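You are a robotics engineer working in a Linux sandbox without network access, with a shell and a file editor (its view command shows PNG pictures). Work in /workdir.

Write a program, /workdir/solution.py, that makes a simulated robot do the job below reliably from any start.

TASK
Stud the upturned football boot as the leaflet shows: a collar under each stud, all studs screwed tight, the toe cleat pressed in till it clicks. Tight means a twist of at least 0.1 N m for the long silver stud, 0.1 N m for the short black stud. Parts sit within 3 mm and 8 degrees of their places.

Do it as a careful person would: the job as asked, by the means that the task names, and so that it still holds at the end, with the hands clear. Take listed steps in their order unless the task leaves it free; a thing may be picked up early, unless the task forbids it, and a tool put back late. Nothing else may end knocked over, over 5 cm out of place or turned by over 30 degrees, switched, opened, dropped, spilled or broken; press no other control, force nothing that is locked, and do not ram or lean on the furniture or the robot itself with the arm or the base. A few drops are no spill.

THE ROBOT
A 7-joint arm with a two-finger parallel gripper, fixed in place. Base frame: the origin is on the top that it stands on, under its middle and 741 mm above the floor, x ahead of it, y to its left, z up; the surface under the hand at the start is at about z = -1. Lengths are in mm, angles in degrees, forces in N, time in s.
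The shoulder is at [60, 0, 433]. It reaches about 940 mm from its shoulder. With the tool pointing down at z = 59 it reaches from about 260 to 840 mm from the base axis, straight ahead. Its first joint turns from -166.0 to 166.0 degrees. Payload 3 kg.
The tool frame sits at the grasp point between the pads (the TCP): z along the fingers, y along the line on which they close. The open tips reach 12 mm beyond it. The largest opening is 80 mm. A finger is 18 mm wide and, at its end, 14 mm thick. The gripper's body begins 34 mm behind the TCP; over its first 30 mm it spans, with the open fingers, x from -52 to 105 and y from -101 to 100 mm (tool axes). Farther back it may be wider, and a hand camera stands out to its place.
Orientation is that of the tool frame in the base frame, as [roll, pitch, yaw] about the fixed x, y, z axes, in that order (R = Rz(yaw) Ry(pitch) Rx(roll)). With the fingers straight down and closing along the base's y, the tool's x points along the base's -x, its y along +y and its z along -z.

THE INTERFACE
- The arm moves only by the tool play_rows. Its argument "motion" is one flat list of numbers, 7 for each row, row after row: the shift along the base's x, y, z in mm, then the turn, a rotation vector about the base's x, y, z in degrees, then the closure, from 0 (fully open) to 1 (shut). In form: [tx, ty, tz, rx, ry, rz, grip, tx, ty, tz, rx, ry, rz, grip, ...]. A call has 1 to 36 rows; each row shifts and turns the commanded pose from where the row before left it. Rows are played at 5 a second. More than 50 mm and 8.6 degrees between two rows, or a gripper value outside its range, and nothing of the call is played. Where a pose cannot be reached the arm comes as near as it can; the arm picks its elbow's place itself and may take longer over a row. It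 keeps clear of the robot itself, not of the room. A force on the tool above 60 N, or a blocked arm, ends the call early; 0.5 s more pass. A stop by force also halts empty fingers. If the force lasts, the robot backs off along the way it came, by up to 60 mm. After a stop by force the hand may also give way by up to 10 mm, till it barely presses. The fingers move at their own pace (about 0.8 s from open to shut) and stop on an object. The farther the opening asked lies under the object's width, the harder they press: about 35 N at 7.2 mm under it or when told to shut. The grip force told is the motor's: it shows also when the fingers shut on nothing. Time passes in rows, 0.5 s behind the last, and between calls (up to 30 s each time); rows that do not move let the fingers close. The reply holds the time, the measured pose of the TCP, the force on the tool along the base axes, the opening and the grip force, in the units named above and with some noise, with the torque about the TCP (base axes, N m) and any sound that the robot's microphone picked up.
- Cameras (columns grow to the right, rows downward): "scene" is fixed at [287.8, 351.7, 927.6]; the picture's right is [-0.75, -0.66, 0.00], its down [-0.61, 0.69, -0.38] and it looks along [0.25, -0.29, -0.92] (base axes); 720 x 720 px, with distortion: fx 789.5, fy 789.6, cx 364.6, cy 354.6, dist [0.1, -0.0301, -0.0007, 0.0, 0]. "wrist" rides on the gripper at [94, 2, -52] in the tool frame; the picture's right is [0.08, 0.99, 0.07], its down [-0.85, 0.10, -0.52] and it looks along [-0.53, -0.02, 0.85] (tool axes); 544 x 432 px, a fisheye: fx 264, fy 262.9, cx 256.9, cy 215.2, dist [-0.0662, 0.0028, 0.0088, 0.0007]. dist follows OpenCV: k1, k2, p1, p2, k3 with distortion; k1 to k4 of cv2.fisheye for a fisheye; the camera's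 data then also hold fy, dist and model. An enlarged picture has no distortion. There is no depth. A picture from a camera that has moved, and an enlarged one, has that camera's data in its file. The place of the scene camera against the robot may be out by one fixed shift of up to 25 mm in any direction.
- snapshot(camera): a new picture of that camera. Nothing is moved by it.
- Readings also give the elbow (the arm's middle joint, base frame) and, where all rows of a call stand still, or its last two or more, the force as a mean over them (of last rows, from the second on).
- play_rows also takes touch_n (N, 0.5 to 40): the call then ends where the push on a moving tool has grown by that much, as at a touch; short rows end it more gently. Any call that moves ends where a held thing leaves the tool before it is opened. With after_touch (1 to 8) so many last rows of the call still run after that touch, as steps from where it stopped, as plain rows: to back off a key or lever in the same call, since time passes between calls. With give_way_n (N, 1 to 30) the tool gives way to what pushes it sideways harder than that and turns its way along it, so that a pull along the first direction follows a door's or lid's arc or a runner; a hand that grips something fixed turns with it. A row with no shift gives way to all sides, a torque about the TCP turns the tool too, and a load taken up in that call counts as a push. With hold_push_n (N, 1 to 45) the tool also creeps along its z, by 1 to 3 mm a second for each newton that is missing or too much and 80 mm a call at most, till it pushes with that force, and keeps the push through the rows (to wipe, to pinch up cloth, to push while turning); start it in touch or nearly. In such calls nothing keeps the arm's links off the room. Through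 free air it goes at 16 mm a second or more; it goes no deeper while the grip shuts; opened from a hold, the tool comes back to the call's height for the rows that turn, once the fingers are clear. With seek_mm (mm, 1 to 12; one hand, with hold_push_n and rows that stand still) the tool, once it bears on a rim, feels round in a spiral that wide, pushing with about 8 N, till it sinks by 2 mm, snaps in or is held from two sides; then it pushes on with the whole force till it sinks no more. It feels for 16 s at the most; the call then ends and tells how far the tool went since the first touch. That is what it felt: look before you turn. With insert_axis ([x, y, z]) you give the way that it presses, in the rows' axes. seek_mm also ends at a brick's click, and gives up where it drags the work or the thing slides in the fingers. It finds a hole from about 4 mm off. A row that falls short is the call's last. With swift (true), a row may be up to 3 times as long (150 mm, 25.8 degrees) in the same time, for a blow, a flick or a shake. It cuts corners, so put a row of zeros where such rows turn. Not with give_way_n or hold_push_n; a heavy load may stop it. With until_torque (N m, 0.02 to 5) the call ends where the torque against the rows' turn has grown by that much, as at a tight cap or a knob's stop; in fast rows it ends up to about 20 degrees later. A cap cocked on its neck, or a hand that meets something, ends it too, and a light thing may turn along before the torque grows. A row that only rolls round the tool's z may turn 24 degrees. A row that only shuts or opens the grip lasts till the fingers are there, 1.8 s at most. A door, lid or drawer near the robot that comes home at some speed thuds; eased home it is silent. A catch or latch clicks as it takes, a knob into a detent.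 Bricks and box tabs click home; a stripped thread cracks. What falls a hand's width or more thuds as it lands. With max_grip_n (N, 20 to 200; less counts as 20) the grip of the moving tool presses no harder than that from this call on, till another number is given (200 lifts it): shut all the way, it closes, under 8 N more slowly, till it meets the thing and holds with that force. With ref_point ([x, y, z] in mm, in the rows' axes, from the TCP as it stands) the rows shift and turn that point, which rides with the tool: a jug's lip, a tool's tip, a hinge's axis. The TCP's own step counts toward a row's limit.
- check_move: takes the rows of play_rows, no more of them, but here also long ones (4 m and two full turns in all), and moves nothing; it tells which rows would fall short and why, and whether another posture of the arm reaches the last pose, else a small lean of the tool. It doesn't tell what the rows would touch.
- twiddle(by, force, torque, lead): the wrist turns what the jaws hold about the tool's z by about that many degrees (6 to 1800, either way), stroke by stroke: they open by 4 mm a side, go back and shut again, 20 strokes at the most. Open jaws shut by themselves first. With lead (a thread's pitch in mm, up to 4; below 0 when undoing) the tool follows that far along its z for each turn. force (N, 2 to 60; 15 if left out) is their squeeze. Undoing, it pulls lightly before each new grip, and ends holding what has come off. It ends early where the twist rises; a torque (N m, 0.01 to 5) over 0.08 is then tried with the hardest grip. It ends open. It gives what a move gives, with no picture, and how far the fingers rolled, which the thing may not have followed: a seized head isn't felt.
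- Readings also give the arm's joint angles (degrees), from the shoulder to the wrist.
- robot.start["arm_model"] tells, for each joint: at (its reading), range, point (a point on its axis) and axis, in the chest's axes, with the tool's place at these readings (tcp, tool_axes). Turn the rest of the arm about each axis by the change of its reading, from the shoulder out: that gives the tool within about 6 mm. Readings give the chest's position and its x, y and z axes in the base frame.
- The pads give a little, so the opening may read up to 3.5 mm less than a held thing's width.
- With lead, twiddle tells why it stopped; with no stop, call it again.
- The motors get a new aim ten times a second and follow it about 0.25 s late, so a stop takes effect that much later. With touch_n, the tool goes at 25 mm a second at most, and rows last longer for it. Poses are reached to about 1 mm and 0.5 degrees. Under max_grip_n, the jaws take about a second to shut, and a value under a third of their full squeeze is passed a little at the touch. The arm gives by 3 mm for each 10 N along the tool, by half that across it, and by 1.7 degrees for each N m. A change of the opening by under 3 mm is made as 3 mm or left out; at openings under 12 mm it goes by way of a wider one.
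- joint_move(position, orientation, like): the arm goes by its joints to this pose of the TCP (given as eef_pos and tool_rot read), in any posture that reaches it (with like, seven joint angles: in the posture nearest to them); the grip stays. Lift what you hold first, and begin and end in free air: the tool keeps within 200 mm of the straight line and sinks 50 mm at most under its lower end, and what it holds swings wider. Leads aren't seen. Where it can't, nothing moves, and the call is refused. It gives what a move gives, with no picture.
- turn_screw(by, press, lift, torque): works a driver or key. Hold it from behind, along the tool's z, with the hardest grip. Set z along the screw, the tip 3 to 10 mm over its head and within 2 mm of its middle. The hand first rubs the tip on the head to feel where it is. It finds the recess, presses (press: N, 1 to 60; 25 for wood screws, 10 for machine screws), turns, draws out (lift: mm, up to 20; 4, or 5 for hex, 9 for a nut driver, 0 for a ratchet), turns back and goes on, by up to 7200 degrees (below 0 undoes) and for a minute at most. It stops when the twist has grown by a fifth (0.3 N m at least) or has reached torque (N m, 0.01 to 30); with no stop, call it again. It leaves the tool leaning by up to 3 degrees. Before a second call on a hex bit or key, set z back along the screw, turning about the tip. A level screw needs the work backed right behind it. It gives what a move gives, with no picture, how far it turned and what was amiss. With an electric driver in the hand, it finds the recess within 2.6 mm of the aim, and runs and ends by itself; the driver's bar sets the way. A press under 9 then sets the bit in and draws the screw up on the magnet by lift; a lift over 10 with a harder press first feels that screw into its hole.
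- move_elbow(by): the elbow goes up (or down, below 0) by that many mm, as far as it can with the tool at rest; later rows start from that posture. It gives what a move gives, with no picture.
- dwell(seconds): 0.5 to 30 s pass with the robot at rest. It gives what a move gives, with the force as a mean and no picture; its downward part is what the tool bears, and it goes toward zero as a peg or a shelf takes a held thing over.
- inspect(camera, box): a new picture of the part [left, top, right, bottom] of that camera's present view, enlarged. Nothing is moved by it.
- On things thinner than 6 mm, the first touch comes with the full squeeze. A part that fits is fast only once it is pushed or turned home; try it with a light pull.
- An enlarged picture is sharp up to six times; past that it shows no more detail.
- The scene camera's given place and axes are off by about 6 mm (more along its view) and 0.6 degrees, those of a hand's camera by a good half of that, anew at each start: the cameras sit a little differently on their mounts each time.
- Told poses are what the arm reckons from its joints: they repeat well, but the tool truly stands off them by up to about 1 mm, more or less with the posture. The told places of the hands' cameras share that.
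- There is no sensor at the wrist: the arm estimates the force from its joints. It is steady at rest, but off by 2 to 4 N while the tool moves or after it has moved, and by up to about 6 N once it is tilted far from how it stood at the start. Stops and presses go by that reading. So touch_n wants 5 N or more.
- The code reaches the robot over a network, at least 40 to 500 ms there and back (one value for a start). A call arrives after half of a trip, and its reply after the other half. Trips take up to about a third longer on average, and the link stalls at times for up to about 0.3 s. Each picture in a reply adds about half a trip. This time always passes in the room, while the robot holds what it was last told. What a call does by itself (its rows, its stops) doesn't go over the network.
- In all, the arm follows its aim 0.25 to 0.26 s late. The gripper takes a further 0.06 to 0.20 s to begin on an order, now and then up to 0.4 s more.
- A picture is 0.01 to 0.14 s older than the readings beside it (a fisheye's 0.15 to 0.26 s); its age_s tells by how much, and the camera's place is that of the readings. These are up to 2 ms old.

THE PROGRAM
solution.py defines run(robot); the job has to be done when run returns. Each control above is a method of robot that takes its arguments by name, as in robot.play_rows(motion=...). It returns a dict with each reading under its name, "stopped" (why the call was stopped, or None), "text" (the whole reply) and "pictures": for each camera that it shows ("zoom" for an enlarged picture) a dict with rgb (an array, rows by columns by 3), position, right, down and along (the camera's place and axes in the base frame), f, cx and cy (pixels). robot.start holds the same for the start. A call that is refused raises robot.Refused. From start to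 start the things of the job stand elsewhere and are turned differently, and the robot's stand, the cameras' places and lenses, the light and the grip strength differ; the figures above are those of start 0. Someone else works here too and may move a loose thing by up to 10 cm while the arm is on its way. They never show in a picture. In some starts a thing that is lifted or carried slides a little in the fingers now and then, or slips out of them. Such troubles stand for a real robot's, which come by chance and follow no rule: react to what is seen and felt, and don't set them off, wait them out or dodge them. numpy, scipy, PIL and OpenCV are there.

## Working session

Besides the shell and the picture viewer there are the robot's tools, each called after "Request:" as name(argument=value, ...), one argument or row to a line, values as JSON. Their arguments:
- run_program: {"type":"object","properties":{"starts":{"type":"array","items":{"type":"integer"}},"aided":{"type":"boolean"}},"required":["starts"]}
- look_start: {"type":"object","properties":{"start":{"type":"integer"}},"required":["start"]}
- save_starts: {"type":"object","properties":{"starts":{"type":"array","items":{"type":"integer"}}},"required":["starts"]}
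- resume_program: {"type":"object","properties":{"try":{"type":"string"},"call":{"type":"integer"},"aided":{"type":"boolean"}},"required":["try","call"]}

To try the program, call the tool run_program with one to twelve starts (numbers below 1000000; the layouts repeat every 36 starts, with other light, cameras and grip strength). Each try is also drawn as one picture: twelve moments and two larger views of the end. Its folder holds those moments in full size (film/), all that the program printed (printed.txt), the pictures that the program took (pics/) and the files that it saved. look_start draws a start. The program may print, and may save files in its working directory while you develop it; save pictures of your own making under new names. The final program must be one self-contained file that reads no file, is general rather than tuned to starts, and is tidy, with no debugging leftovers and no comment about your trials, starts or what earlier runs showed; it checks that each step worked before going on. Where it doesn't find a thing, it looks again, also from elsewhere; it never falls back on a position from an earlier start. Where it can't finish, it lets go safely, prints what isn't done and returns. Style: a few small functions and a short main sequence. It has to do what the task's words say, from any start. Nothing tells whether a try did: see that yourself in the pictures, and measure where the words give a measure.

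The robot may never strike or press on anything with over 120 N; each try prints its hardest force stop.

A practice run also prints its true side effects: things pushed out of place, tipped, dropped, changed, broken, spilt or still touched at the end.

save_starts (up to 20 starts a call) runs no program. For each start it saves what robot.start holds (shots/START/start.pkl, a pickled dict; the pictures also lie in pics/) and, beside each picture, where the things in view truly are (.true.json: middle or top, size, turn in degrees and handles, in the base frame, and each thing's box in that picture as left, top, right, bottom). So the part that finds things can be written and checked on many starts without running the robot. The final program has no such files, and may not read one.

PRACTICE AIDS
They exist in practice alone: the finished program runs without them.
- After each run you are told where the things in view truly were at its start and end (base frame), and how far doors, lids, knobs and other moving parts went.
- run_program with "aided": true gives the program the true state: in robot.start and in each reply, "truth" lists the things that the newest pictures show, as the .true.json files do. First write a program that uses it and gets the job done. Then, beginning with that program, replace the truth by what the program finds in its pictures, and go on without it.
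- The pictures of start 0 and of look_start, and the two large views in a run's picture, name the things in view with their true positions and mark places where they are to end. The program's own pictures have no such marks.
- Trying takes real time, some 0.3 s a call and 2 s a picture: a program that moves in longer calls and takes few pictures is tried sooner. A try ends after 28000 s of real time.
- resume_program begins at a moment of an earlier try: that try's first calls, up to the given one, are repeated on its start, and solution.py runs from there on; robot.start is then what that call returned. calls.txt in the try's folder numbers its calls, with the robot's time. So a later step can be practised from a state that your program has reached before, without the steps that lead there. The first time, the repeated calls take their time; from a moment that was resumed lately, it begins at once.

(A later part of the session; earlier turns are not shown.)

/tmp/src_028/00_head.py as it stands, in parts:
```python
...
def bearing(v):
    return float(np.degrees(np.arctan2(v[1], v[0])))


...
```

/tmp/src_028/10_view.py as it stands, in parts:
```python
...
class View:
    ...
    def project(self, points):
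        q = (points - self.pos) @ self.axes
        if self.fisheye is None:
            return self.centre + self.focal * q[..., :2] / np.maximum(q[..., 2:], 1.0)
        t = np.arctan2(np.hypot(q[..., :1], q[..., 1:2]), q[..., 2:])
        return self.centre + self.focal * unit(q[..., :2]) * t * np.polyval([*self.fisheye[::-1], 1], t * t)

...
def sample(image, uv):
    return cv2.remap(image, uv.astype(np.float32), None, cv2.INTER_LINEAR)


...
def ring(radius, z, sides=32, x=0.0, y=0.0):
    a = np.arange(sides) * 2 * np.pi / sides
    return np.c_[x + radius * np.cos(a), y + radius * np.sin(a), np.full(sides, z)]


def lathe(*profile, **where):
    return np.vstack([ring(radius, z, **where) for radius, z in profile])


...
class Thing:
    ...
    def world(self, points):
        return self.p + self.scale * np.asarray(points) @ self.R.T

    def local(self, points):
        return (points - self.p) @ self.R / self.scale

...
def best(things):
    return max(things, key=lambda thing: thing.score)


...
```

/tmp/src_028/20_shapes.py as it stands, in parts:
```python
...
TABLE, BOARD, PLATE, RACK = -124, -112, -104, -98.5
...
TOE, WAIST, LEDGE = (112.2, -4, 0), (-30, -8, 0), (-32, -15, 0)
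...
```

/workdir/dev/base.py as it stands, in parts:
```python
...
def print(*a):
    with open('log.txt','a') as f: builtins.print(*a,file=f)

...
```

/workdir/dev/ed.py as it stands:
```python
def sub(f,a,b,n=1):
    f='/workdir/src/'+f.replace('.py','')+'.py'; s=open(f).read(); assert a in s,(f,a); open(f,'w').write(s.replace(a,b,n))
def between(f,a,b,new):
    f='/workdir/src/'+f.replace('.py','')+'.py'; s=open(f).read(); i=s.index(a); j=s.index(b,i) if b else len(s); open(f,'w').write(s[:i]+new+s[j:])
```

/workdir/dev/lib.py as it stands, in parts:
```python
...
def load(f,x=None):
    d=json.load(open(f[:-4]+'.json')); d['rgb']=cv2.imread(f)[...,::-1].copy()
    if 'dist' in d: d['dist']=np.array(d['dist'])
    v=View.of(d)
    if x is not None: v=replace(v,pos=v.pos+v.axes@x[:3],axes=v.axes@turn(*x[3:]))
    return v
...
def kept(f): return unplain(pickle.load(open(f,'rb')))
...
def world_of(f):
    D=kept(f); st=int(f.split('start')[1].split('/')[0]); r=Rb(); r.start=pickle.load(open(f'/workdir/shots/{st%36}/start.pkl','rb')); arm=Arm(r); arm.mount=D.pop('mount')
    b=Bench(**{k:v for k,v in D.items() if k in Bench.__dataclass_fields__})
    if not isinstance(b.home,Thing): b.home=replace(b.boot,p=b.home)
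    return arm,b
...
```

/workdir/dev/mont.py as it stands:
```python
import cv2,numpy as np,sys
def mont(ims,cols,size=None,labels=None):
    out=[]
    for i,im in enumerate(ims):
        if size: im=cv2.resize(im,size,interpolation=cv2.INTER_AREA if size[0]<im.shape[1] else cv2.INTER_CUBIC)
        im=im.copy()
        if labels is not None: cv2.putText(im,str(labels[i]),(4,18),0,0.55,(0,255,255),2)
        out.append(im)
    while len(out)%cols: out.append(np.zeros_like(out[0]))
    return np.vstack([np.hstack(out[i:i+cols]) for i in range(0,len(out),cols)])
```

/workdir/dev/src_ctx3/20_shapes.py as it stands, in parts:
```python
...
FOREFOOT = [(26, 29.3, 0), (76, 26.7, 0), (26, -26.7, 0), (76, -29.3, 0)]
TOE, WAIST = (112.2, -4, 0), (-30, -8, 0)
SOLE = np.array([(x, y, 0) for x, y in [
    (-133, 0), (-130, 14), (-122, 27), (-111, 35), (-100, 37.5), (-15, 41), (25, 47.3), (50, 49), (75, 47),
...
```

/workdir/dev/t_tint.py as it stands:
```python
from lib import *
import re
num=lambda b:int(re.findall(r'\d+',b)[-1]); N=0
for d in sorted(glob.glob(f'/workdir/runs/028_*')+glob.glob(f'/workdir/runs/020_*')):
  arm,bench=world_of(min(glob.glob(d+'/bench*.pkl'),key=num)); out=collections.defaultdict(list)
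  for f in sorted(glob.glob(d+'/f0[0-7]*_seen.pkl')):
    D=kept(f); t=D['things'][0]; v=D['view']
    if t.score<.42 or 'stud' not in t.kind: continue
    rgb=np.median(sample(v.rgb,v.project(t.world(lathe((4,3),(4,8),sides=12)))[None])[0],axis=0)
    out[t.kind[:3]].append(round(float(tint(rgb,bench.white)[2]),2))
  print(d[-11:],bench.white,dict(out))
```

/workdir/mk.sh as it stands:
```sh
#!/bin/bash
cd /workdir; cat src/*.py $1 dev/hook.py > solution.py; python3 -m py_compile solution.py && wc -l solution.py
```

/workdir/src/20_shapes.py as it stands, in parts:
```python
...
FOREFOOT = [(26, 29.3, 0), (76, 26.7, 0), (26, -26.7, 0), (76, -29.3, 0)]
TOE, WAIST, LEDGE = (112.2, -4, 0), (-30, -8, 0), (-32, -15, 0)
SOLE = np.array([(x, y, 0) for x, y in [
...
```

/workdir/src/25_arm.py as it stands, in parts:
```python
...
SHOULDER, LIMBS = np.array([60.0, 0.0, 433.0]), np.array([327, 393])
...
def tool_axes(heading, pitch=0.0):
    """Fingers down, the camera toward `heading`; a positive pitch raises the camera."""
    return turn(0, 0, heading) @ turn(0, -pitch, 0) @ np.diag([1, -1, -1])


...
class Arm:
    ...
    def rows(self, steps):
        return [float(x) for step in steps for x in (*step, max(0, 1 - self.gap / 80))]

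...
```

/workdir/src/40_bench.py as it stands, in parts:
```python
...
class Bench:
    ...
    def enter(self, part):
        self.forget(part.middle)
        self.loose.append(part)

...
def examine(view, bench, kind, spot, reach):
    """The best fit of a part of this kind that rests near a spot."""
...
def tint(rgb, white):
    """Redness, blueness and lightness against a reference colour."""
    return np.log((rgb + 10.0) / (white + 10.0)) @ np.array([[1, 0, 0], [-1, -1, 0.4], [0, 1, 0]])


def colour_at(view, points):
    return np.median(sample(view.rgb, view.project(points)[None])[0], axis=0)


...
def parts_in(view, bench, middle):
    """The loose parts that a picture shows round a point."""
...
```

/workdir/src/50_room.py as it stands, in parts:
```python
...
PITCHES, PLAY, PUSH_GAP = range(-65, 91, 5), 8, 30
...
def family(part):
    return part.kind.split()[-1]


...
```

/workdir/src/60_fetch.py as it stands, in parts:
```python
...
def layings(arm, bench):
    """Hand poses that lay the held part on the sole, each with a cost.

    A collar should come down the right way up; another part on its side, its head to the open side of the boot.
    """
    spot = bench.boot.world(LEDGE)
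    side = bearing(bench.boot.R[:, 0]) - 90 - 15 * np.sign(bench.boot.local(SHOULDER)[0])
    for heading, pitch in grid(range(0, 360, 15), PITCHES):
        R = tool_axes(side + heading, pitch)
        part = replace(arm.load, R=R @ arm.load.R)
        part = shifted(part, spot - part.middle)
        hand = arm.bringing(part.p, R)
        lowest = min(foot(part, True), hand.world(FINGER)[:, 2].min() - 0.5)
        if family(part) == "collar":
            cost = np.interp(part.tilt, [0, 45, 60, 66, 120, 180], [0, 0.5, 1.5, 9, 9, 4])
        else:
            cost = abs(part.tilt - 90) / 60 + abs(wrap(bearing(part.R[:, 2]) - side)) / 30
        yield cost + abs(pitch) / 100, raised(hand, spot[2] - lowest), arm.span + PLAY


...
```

```bash
cd /workdir/dev && cat > t_sur.py <<'E'
from lib import *
import re
num=lambda b:int(re.findall(r'\d+',b)[-1])
for d in sys.argv[1:]:
  arm,bench=world_of(min(glob.glob(d+'/bench*.pkl'),key=num)); bench.surveys=1
  fs=sorted(glob.glob(d+'/pics/*.png'),key=num); i=[k for k,f in enumerate(fs) if 'wrist' in f and num(f)>30][0]
  T={tuple(t['centre']):t for f in glob.glob(f'/workdir/shots/{num(d)%36}/pics/*.true.json') for t in json.load(open(f))['things'] if re.search('collar|stud$|cleat',t['name'])}
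  seen=[]
  for f,(x,y) in zip(fs[i+1:i+5],[(30, 130), (210, 0), (-230, 100), (-280, -40)]):
    v=load(f,arm.mount)
    for p in parts_in(v,bench,bench.board.world([x,y,BOARD])):
        if p.score>.45: p.l=tint(colour_at(v,p.world(ring(4,6))),bench.white)[2]; seen.append(p)
  bench.loose=[]
  for p in sorted(seen,key=lambda p:p.score): bench.enter(p)
  out=[]
  for p in bench.loose:
    c=min(T,key=lambda c:np.linalg.norm(p.middle-c)); ok=np.linalg.norm(p.middle-c)<9 and p.kind.split()[0] in T[c]['name']
    if ok: T[c]['ok']=1
    if not ok or 'stud' in p.kind: out.append(f"{'' if ok else 'XX'}{p.kind[:3]} {p.score:.2f} t{p.tilt:.0f} l{p.l:.2f}")
  print(d[-8:],'; '.join(out),'MISSED',[t['name'] for t in T.values() if 'ok' not in t],flush=True)
E
export OMP_NUM_THREADS=1; python3 t_sur.py /workdir/runs/028_start{3,7,9,11,12,17} > /tmp/a.txt & python3 t_sur.py /workdir/runs/028_start{20,21,22,29,31,33} > /tmp/b.txt; wait; cat /tmp/a.txt /tmp/b.txt
```

```text
8_start3 sil 0.52 t0 l-0.24; sil 0.63 t0 l-0.31; bla 0.79 t0 l-0.75; bla 0.81 t0 l-0.73; bla 0.84 t0 l-0.68; bla 0.89 t0 l-0.62 MISSED []
8_start7 XXcle 0.45 t48 l-0.15; bla 0.49 t180 l-0.77; sil 0.51 t91 l0.04; bla 0.55 t180 l-0.77; sil 0.55 t85 l-0.20; bla 0.59 t89 l-0.84; bla 0.62 t0 l-0.85 MISSED []
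8_start9 sil 0.58 t0 l-0.31; sil 0.81 t180 l-0.13; bla 0.81 t0 l-0.82; bla 0.82 t0 l-0.83; bla 0.85 t0 l-0.75; bla 0.86 t0 l-0.80 MISSED []
_start11 XXora 0.58 t29 l-0.30; sil 0.61 t0 l-0.13; sil 0.66 t0 l-0.07; bla 0.88 t0 l-0.85; XXsil 0.89 t0 l-0.49; bla 0.89 t0 l-0.79; XXsil 0.93 t0 l-0.55 MISSED ['short black stud', 'short black stud']
_start12 XXblu 0.48 t126 l-0.52; sil 0.72 t0 l-0.30; sil 0.72 t0 l-0.05; bla 0.85 t0 l-0.63; bla 0.85 t0 l-0.71; bla 0.89 t0 l-0.78; bla 0.90 t0 l-0.80 MISSED []
_start17 XXblu 0.46 t53 l-0.61; sil 0.73 t0 l-0.15; sil 0.73 t0 l-0.05; bla 0.89 t0 l-0.62; bla 0.91 t0 l-0.79; bla 0.92 t0 l-0.67; bla 0.92 t0 l-0.77 MISSED []
_start20 XXblu 0.47 t123 l-0.38; XXblu 0.62 t62 l-0.37; sil 0.69 t0 l-0.14; sil 0.71 t0 l-0.26; bla 0.86 t0 l-0.77; bla 0.87 t0 l-0.72; bla 0.88 t0 l-0.69; bla 0.91 t0 l-0.88 MISSED []
_start21 XXcle 0.55 t58 l-0.63; sil 0.60 t0 l-0.16; sil 0.67 t0 l-0.04; bla 0.85 t0 l-0.58; bla 0.88 t0 l-0.65; bla 0.89 t0 l-0.82; bla 0.91 t0 l-0.68 MISSED []
_start22 sil 0.57 t0 l-0.21; sil 0.65 t0 l-0.23; bla 0.79 t0 l-0.76; bla 0.85 t0 l-0.71; bla 0.86 t0 l-0.70; bla 0.88 t0 l-0.70 MISSED []
_start29 XXsil 0.68 t180 l-0.27; sil 0.68 t0 l-0.18; bla 0.79 t0 l-0.53; bla 0.87 t0 l-0.62; bla 0.89 t0 l-0.61; bla 0.92 t0 l-0.65 MISSED ['long silver stud']
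_start31 XXblu 0.45 t125 l-0.74; sil 0.74 t180 l-0.31; sil 0.75 t0 l-0.10; bla 0.83 t0 l-0.63; bla 0.89 t0 l-0.67; bla 0.91 t0 l-0.81; bla 0.93 t0 l-0.76 MISSED []
_start33 bla 0.59 t58 l-0.59; sil 0.69 t0 l-0.01; sil 0.73 t0 l-0.18; bla 0.81 t0 l-0.67; bla 0.82 t0 l-0.67; bla 0.85 t0 l-0.66 MISSED []
```

```bash
cd /workdir/dev && cat > e9.py <<'E'
from ed import *
between('40_bench','    lightness = tint(colour_at','def blobs','''    lightness = tint(colour_at(view, part.world(ring(3, 11))), bench.white)[2]
    return examine(view, bench, "silver stud" if lightness > -0.45 else "black stud", part.middle, 6)


''')
E
python3 e9.py; sed -i 's/ring(4,6)/ring(3,11)/' t_sur.py; sed -i 's/lathe((4,3),(4,8),sides=12)/ring(3,11)/; s/dict(out))/{k:(min(v),max(v)) for k,v in out.items()})/' t_tint.py
export OMP_NUM_THREADS=1; python3 t_sur.py /workdir/runs/028_start{3,7,9,11,12,17} > /tmp/a.txt & python3 t_sur.py /workdir/runs/028_start{20,21,22,29,31,33} > /tmp/b.txt; wait; cat /tmp/a.txt /tmp/b.txt; python3 t_tint.py
```

```text
Still running in the background as job /tmp/bash_jobs.1000/637b5b156072 (pid 7189).
```

```bash
cat /tmp/bash_jobs.1000/637b5b156072/stdout
```

```text
8_start3 sil 0.53 t0 l-0.14; sil 0.64 t0 l-0.17; bla 0.81 t0 l-0.70; bla 0.81 t0 l-0.74; bla 0.88 t0 l-0.60; bla 0.90 t0 l-0.52 MISSED []
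8_start7 XXcle 0.45 t48 l-0.15; sil 0.48 t94 l-0.42; bla 0.49 t180 l-0.75; bla 0.54 t180 l-0.77; sil 0.55 t86 l-0.28; bla 0.60 t88 l-0.79; bla 0.63 t0 l-0.86 MISSED []
8_start9 sil 0.59 t0 l-0.11; sil 0.72 t0 l0.05; bla 0.82 t0 l-0.74; bla 0.82 t0 l-0.77; bla 0.85 t0 l-0.56; bla 0.87 t0 l-0.75 MISSED []
_start11 XXora 0.58 t29 l-0.67; sil 0.62 t0 l0.03; sil 0.67 t0 l0.03; bla 0.88 t0 l-0.80; bla 0.89 t0 l-0.67; XXsil 0.90 t0 l-0.29; XXsil 0.93 t0 l-0.38 MISSED ['short black stud', 'short black stud']
_start12 XXblu 0.48 t126 l-0.66; sil 0.72 t0 l-0.24; sil 0.73 t0 l0.07; bla 0.86 t0 l-0.62; XXsil 0.88 t0 l-0.43; bla 0.89 t0 l-0.70; bla 0.90 t0 l-0.73 MISSED ['short black stud']
_start17 XXblu 0.46 t53 l-0.53; sil 0.74 t0 l0.07; sil 0.77 t0 l0.08; XXsil 0.91 t0 l-0.43; bla 0.91 t0 l-0.74; bla 0.92 t0 l-0.67; bla 0.92 t0 l-0.57 MISSED ['short black stud']
_start20 XXblu 0.47 t123 l-0.36; XXblu 0.62 t62 l-0.39; sil 0.70 t0 l-0.05; sil 0.72 t0 l-0.16; bla 0.87 t0 l-0.60; bla 0.87 t0 l-0.59; bla 0.88 t0 l-0.51; XXsil 0.92 t0 l-0.77 MISSED ['short black stud']
_start21 XXcle 0.55 t58 l-0.12; sil 0.59 t0 l-0.02; sil 0.68 t0 l0.07; XXsil 0.87 t0 l-0.39; bla 0.87 t0 l-0.46; bla 0.88 t0 l-0.70; bla 0.90 t0 l-0.58 MISSED ['short black stud']
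_start22 sil 0.58 t0 l-0.15; sil 0.66 t0 l-0.08; bla 0.79 t0 l-0.75; bla 0.85 t0 l-0.68; bla 0.86 t0 l-0.62; bla 0.88 t0 l-0.56 MISSED []
_start29 sil 0.65 t0 l-0.05; sil 0.68 t0 l-0.02; XXsil 0.83 t0 l-0.40; bla 0.87 t0 l-0.47; bla 0.90 t0 l-0.48; bla 0.92 t0 l-0.55 MISSED ['short black stud']
_start31 XXblu 0.45 t125 l-0.63; sil 0.68 t0 l-0.16; sil 0.75 t0 l0.07; XXsil 0.86 t0 l-0.42; bla 0.89 t0 l-0.53; bla 0.91 t0 l-0.74; bla 0.92 t0 l-0.65 MISSED ['short black stud']
_start33 bla 0.58 t56 l-0.64; sil 0.68 t0 l0.06; sil 0.73 t0 l-0.10; bla 0.81 t0 l-0.67; bla 0.82 t0 l-0.66; bla 0.85 t0 l-0.64 MISSED []
/020_start0 [203. 220. 216.] {'sil': (-0.26, -0.26), 'bla': (-0.89, -0.39)}
020_start17 [212. 203. 213.] {'sil': (-0.3, -0.25), 'bla': (-0.91, -0.73)}
020_start20 [222. 241. 228.] {'sil': (-0.35, -0.35)}
020_start22 [208. 199. 183.] {'sil': (-0.13, -0.13)}
/020_start3 [206. 193. 177.] {}
020_start33 [221. 218. 215.] {'sil': (-0.07, -0.02), 'bla': (-0.83, -0.39)}
/020_start7 [200. 201. 185.] {}
/020_start9 [187. 180. 153.] {'sil': (-0.22, -0.21)}
028_start11 [218. 233. 221.] {'sil': (-0.27, -0.19), 'bla': (-0.94, -0.82)}
028_start12 [206. 215. 220.] {'sil': (-0.32, -0.03), 'bla': (-0.81, -0.65)}
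028_start17 [215. 205. 214.] {'bla': (-0.88, -0.53), 'sil': (-0.27, -0.25)}
028_start20 [221. 241. 228.] {'sil': (-0.33, -0.31), 'bla': (-0.86, -0.56)}
028_start21 [193. 191. 197.] {'sil': (-0.21, -0.21)}
028_start22 [208. 199. 183.] {'sil': (-0.16, -0.15), 'bla': (-0.83, -0.7)}
028_start29 [253. 247. 233.] {'sil': (-0.31, -0.27), 'bla': (-0.87, -0.34)}
/028_start3 [205. 192. 177.] {'sil': (-0.2, -0.15), 'bla': (-0.87, -0.47)}
028_start31 [192. 188. 179.] {'sil': (-0.22, -0.16), 'bla': (-0.88, -0.17)}
028_start33 [222. 219. 216.] {'sil': (-0.05, -0.0), 'bla': (-0.72, -0.53)}
/028_start7 [200. 201. 183.] {'sil': (-0.35, -0.26), 'bla': (-0.73, -0.35)}
/028_start9 [188. 181. 154.] {'bla': (-0.52, -0.52), 'sil': (-0.19, -0.17)}
```

```bash
cd /workdir/dev && cat > t_tint.py <<'E'
from lib import *
import re
num=lambda b:int(re.findall(r'\d+',b)[-1]); rows=[]
for d in sorted(glob.glob(f'/workdir/runs/028_*')+glob.glob(f'/workdir/runs/020_*')):
  arm,bench=world_of(min(glob.glob(d+'/bench*.pkl'),key=num))
  for f in sorted(glob.glob(d+'/f0[0-7]*_seen.pkl')):
    D=kept(f); t=D['things'][0]; v=D['view']
    if t.score<.42 or 'stud' not in t.kind: continue
    rows.append((v,t,bench.white,tint(colour_at(v,t.world(lathe((4,3),(4,8),sides=12))),bench.white)[2]>-.53,f[-26:]))
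  if '028' not in d: continue
  fs=sorted(glob.glob(d+'/pics/*.png'),key=num); i=[k for k,f in enumerate(fs) if 'wrist' in f and num(f)>30][0]
  T={tuple(t['centre']):t for f in glob.glob(f'/workdir/shots/{num(d)%36}/pics/*.true.json') for t in json.load(open(f))['things'] if re.search('stud$',t['name'])}
  v=load(fs[i+2],arm.mount)
  for p in bench.loose:
    c=min(T,key=lambda c:np.linalg.norm(p.middle-c))
    if np.linalg.norm(p.middle-c)<9: rows.append((v,p,bench.white,'silver' in T[c]['name'],d[-8:]))
for name,P in dict(a=ring(4,6),b=ring(6,4),c=lathe((6,2),(6,8),(3,11)),d=lathe((6.5,4),(5,6))).items():
  for q in (15,30,50):
    L=[(float(tint(np.percentile(sample(v.rgb,v.project(t.world(P))[None])[0],q,axis=0),w)[2]),s) for v,t,w,s,_ in rows]
    print(name,q,'silver',np.round(sorted(l for l,s in L if s)[:4],2),'black',np.round(sorted(l for l,s in L if not s)[::-1][:4],2))
E
python3 t_tint.py
```

```text
a 15 silver [-0.52 -0.49 -0.49 -0.49] black [-0.65 -0.66 -0.67 -0.69]
a 30 silver [-0.51 -0.48 -0.48 -0.45] black [-0.59 -0.63 -0.64 -0.66]
a 50 silver [-0.43 -0.42 -0.42 -0.42] black [-0.49 -0.53 -0.53 -0.58]
b 15 silver [-0.63 -0.62 -0.59 -0.59] black [-0.69 -0.7  -0.7  -0.71]
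b 30 silver [-0.57 -0.56 -0.56 -0.55] black [-0.64 -0.65 -0.66 -0.66]
b 50 silver [-0.52 -0.52 -0.51 -0.49] black [-0.53 -0.59 -0.62 -0.62]
c 15 silver [-0.57 -0.55 -0.55 -0.55] black [-0.65 -0.67 -0.68 -0.69]
c 30 silver [-0.5  -0.47 -0.47 -0.46] black [-0.6  -0.62 -0.63 -0.64]
c 50 silver [-0.41 -0.39 -0.38 -0.38] black [-0.51 -0.54 -0.55 -0.55]
d 15 silver [-0.6  -0.57 -0.56 -0.56] black [-0.69 -0.7  -0.7  -0.7 ]
d 30 silver [-0.53 -0.53 -0.52 -0.51] black [-0.65 -0.66 -0.66 -0.69]
d 50 silver [-0.49 -0.48 -0.45 -0.45] black [-0.5  -0.6  -0.61 -0.62]
```

```bash
cd /workdir/dev && cat > e9.py <<'E'
from ed import *
between('40_bench','def colour_at','def blobs','''def colour_at(view, points, percentile=50):
    return np.percentile(sample(view.rgb, view.project(points)[None])[0], percentile, axis=0)


def recognise(view, bench, kinds, spot, reach):
    """The best fit among some kinds; which kind a stud is, its shape and its lightness tell together."""
    part = best(examine(view, bench, kind, spot, reach) for kind in kinds)
    if "stud" not in part.kind or part.score < 0.3:
        return part
    lightness = tint(colour_at(view, part.world(ring(4, 6)), 15), bench.white)[2]
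    silver, black = (examine(view, bench, kind, part.middle, 6) for kind in ("silver stud", "black stud"))
    return silver if silver.score + 2 * (lightness + 0.58) > black.score else black


''')
sub('20_shapes','TOE, WAIST, LEDGE = (112.2, -4, 0), (-30, -8, 0), (-32, -15, 0)','TOE, WAIST = (112.2, -4, 0), (-30, -8, 0)\nLEDGES = [(-32, -15, 0), (104, -4, 0)]')
between('60_fetch','    spot = bench.boot.world(LEDGE)','        R = tool_axes(side','''    spots = bench.boot.world(LEDGES if family(arm.load) == "collar" else LEDGES[:1])
    side = bearing(bench.boot.R[:, 0]) - 90 - 15 * np.sign(bench.boot.local(SHOULDER)[0])
    for (rank, spot), heading, pitch in itertools.product(enumerate(spots), range(0, 360, 15), PITCHES):
''')
sub('60_fetch','yield cost + abs(pitch) / 100,','yield cost + rank + abs(pitch) / 100,')
E
python3 e9.py; python3 t_lay.py $(ls /workdir/runs/028_start7/bench*.pkl | tail -1); grep -A40 "#838 " ../runs/028_start7/log.txt | grep -m8 check_move | cut -c1-400
```

```text
orange collar tilt 180 take h-45 p45 slant -135 room 5 pad [-5.5  0.  10.1]
   lay h-60 p40 slant -135 room 11 pad [-5.5  0.  10.1] tilt 175 drop 0.0
orange collar tilt 180 take h68 p65 slant -115 room 9 pad [-6.5 -0.   8.4]
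   lay h30 p-65 slant -115 room 6 pad [-6.5 -0.   8.4] tilt 50 drop 4.1
orange collar tilt 0 take h-15 p10 slant 10 room 35 pad [-2.5 -0.   9.9]
placing -45.00 10.00 0.32
  cpu 5.8 8
blue collar tilt 180 take h-15 p45 slant -135 room 5 pad [-5.5  0.  10.1]
   lay h60 p45 slant -135 room 15 pad [-5.5 -0.  10.1] tilt 180 drop 0.0
blue collar tilt 180 take h60 p65 slant -115 room 7 pad [-6.5  0.   8.4]
   lay h30 p-65 slant -115 room 6 pad [-6.5 -0.   8.4] tilt 50 drop 4.1
blue collar tilt 0 take h-15 p10 slant 10 room 35 pad [-2.5 -0.   9.9]
placing -15.00 10.00 0.00
  cpu 4.7 17
  #838 check_move would fall short: row 7, 8, 9 (row 7: joint 1, 7 at its end (1 is at the shoulder); short by 1.0 mm and 13.0 degrees; another posture of the arm reaches the last pose)
  #839 check_move would fall short: row 8, 9 (row 8: joint 2, 7 at its end (1 is at the shoulder); short by 3.0 mm and 22.0 degrees; another posture of the arm reaches the last pose)
  #840 check_move every row is in reach
  #846 check_move every row is in reach
  #856 check_move would fall short: row 5, 6 (row 5: the arm would meet the robot's body; short by 1.0 mm and 14.0 degrees; another posture of the arm reaches the last pose)
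  #857 check_move would fall short: row 5, 6 (row 5: the arm would meet the robot's body; short by 0.0 mm and 12.0 degrees; another posture of the arm reaches the last pose)
  #858 check_move would fall short: row 5, 6 (row 5: the arm would meet the robot's body; short by 0.0 mm and 6.0 degrees; no clear posture reaches the last pose from here; it does with the tool turned by [-10.0, 1.0, -11.0] degrees about the base axes)
  #859 check_move every row is in reach
```

```bash
cd /workdir && ./mk.sh && python3 -c "import solution" && df -h /workdir | tail -1 && du -sh runs
```

```text
1473 solution.py
/dev/vda        252G  3.6G   78G   5% /
2.0G	runs
```

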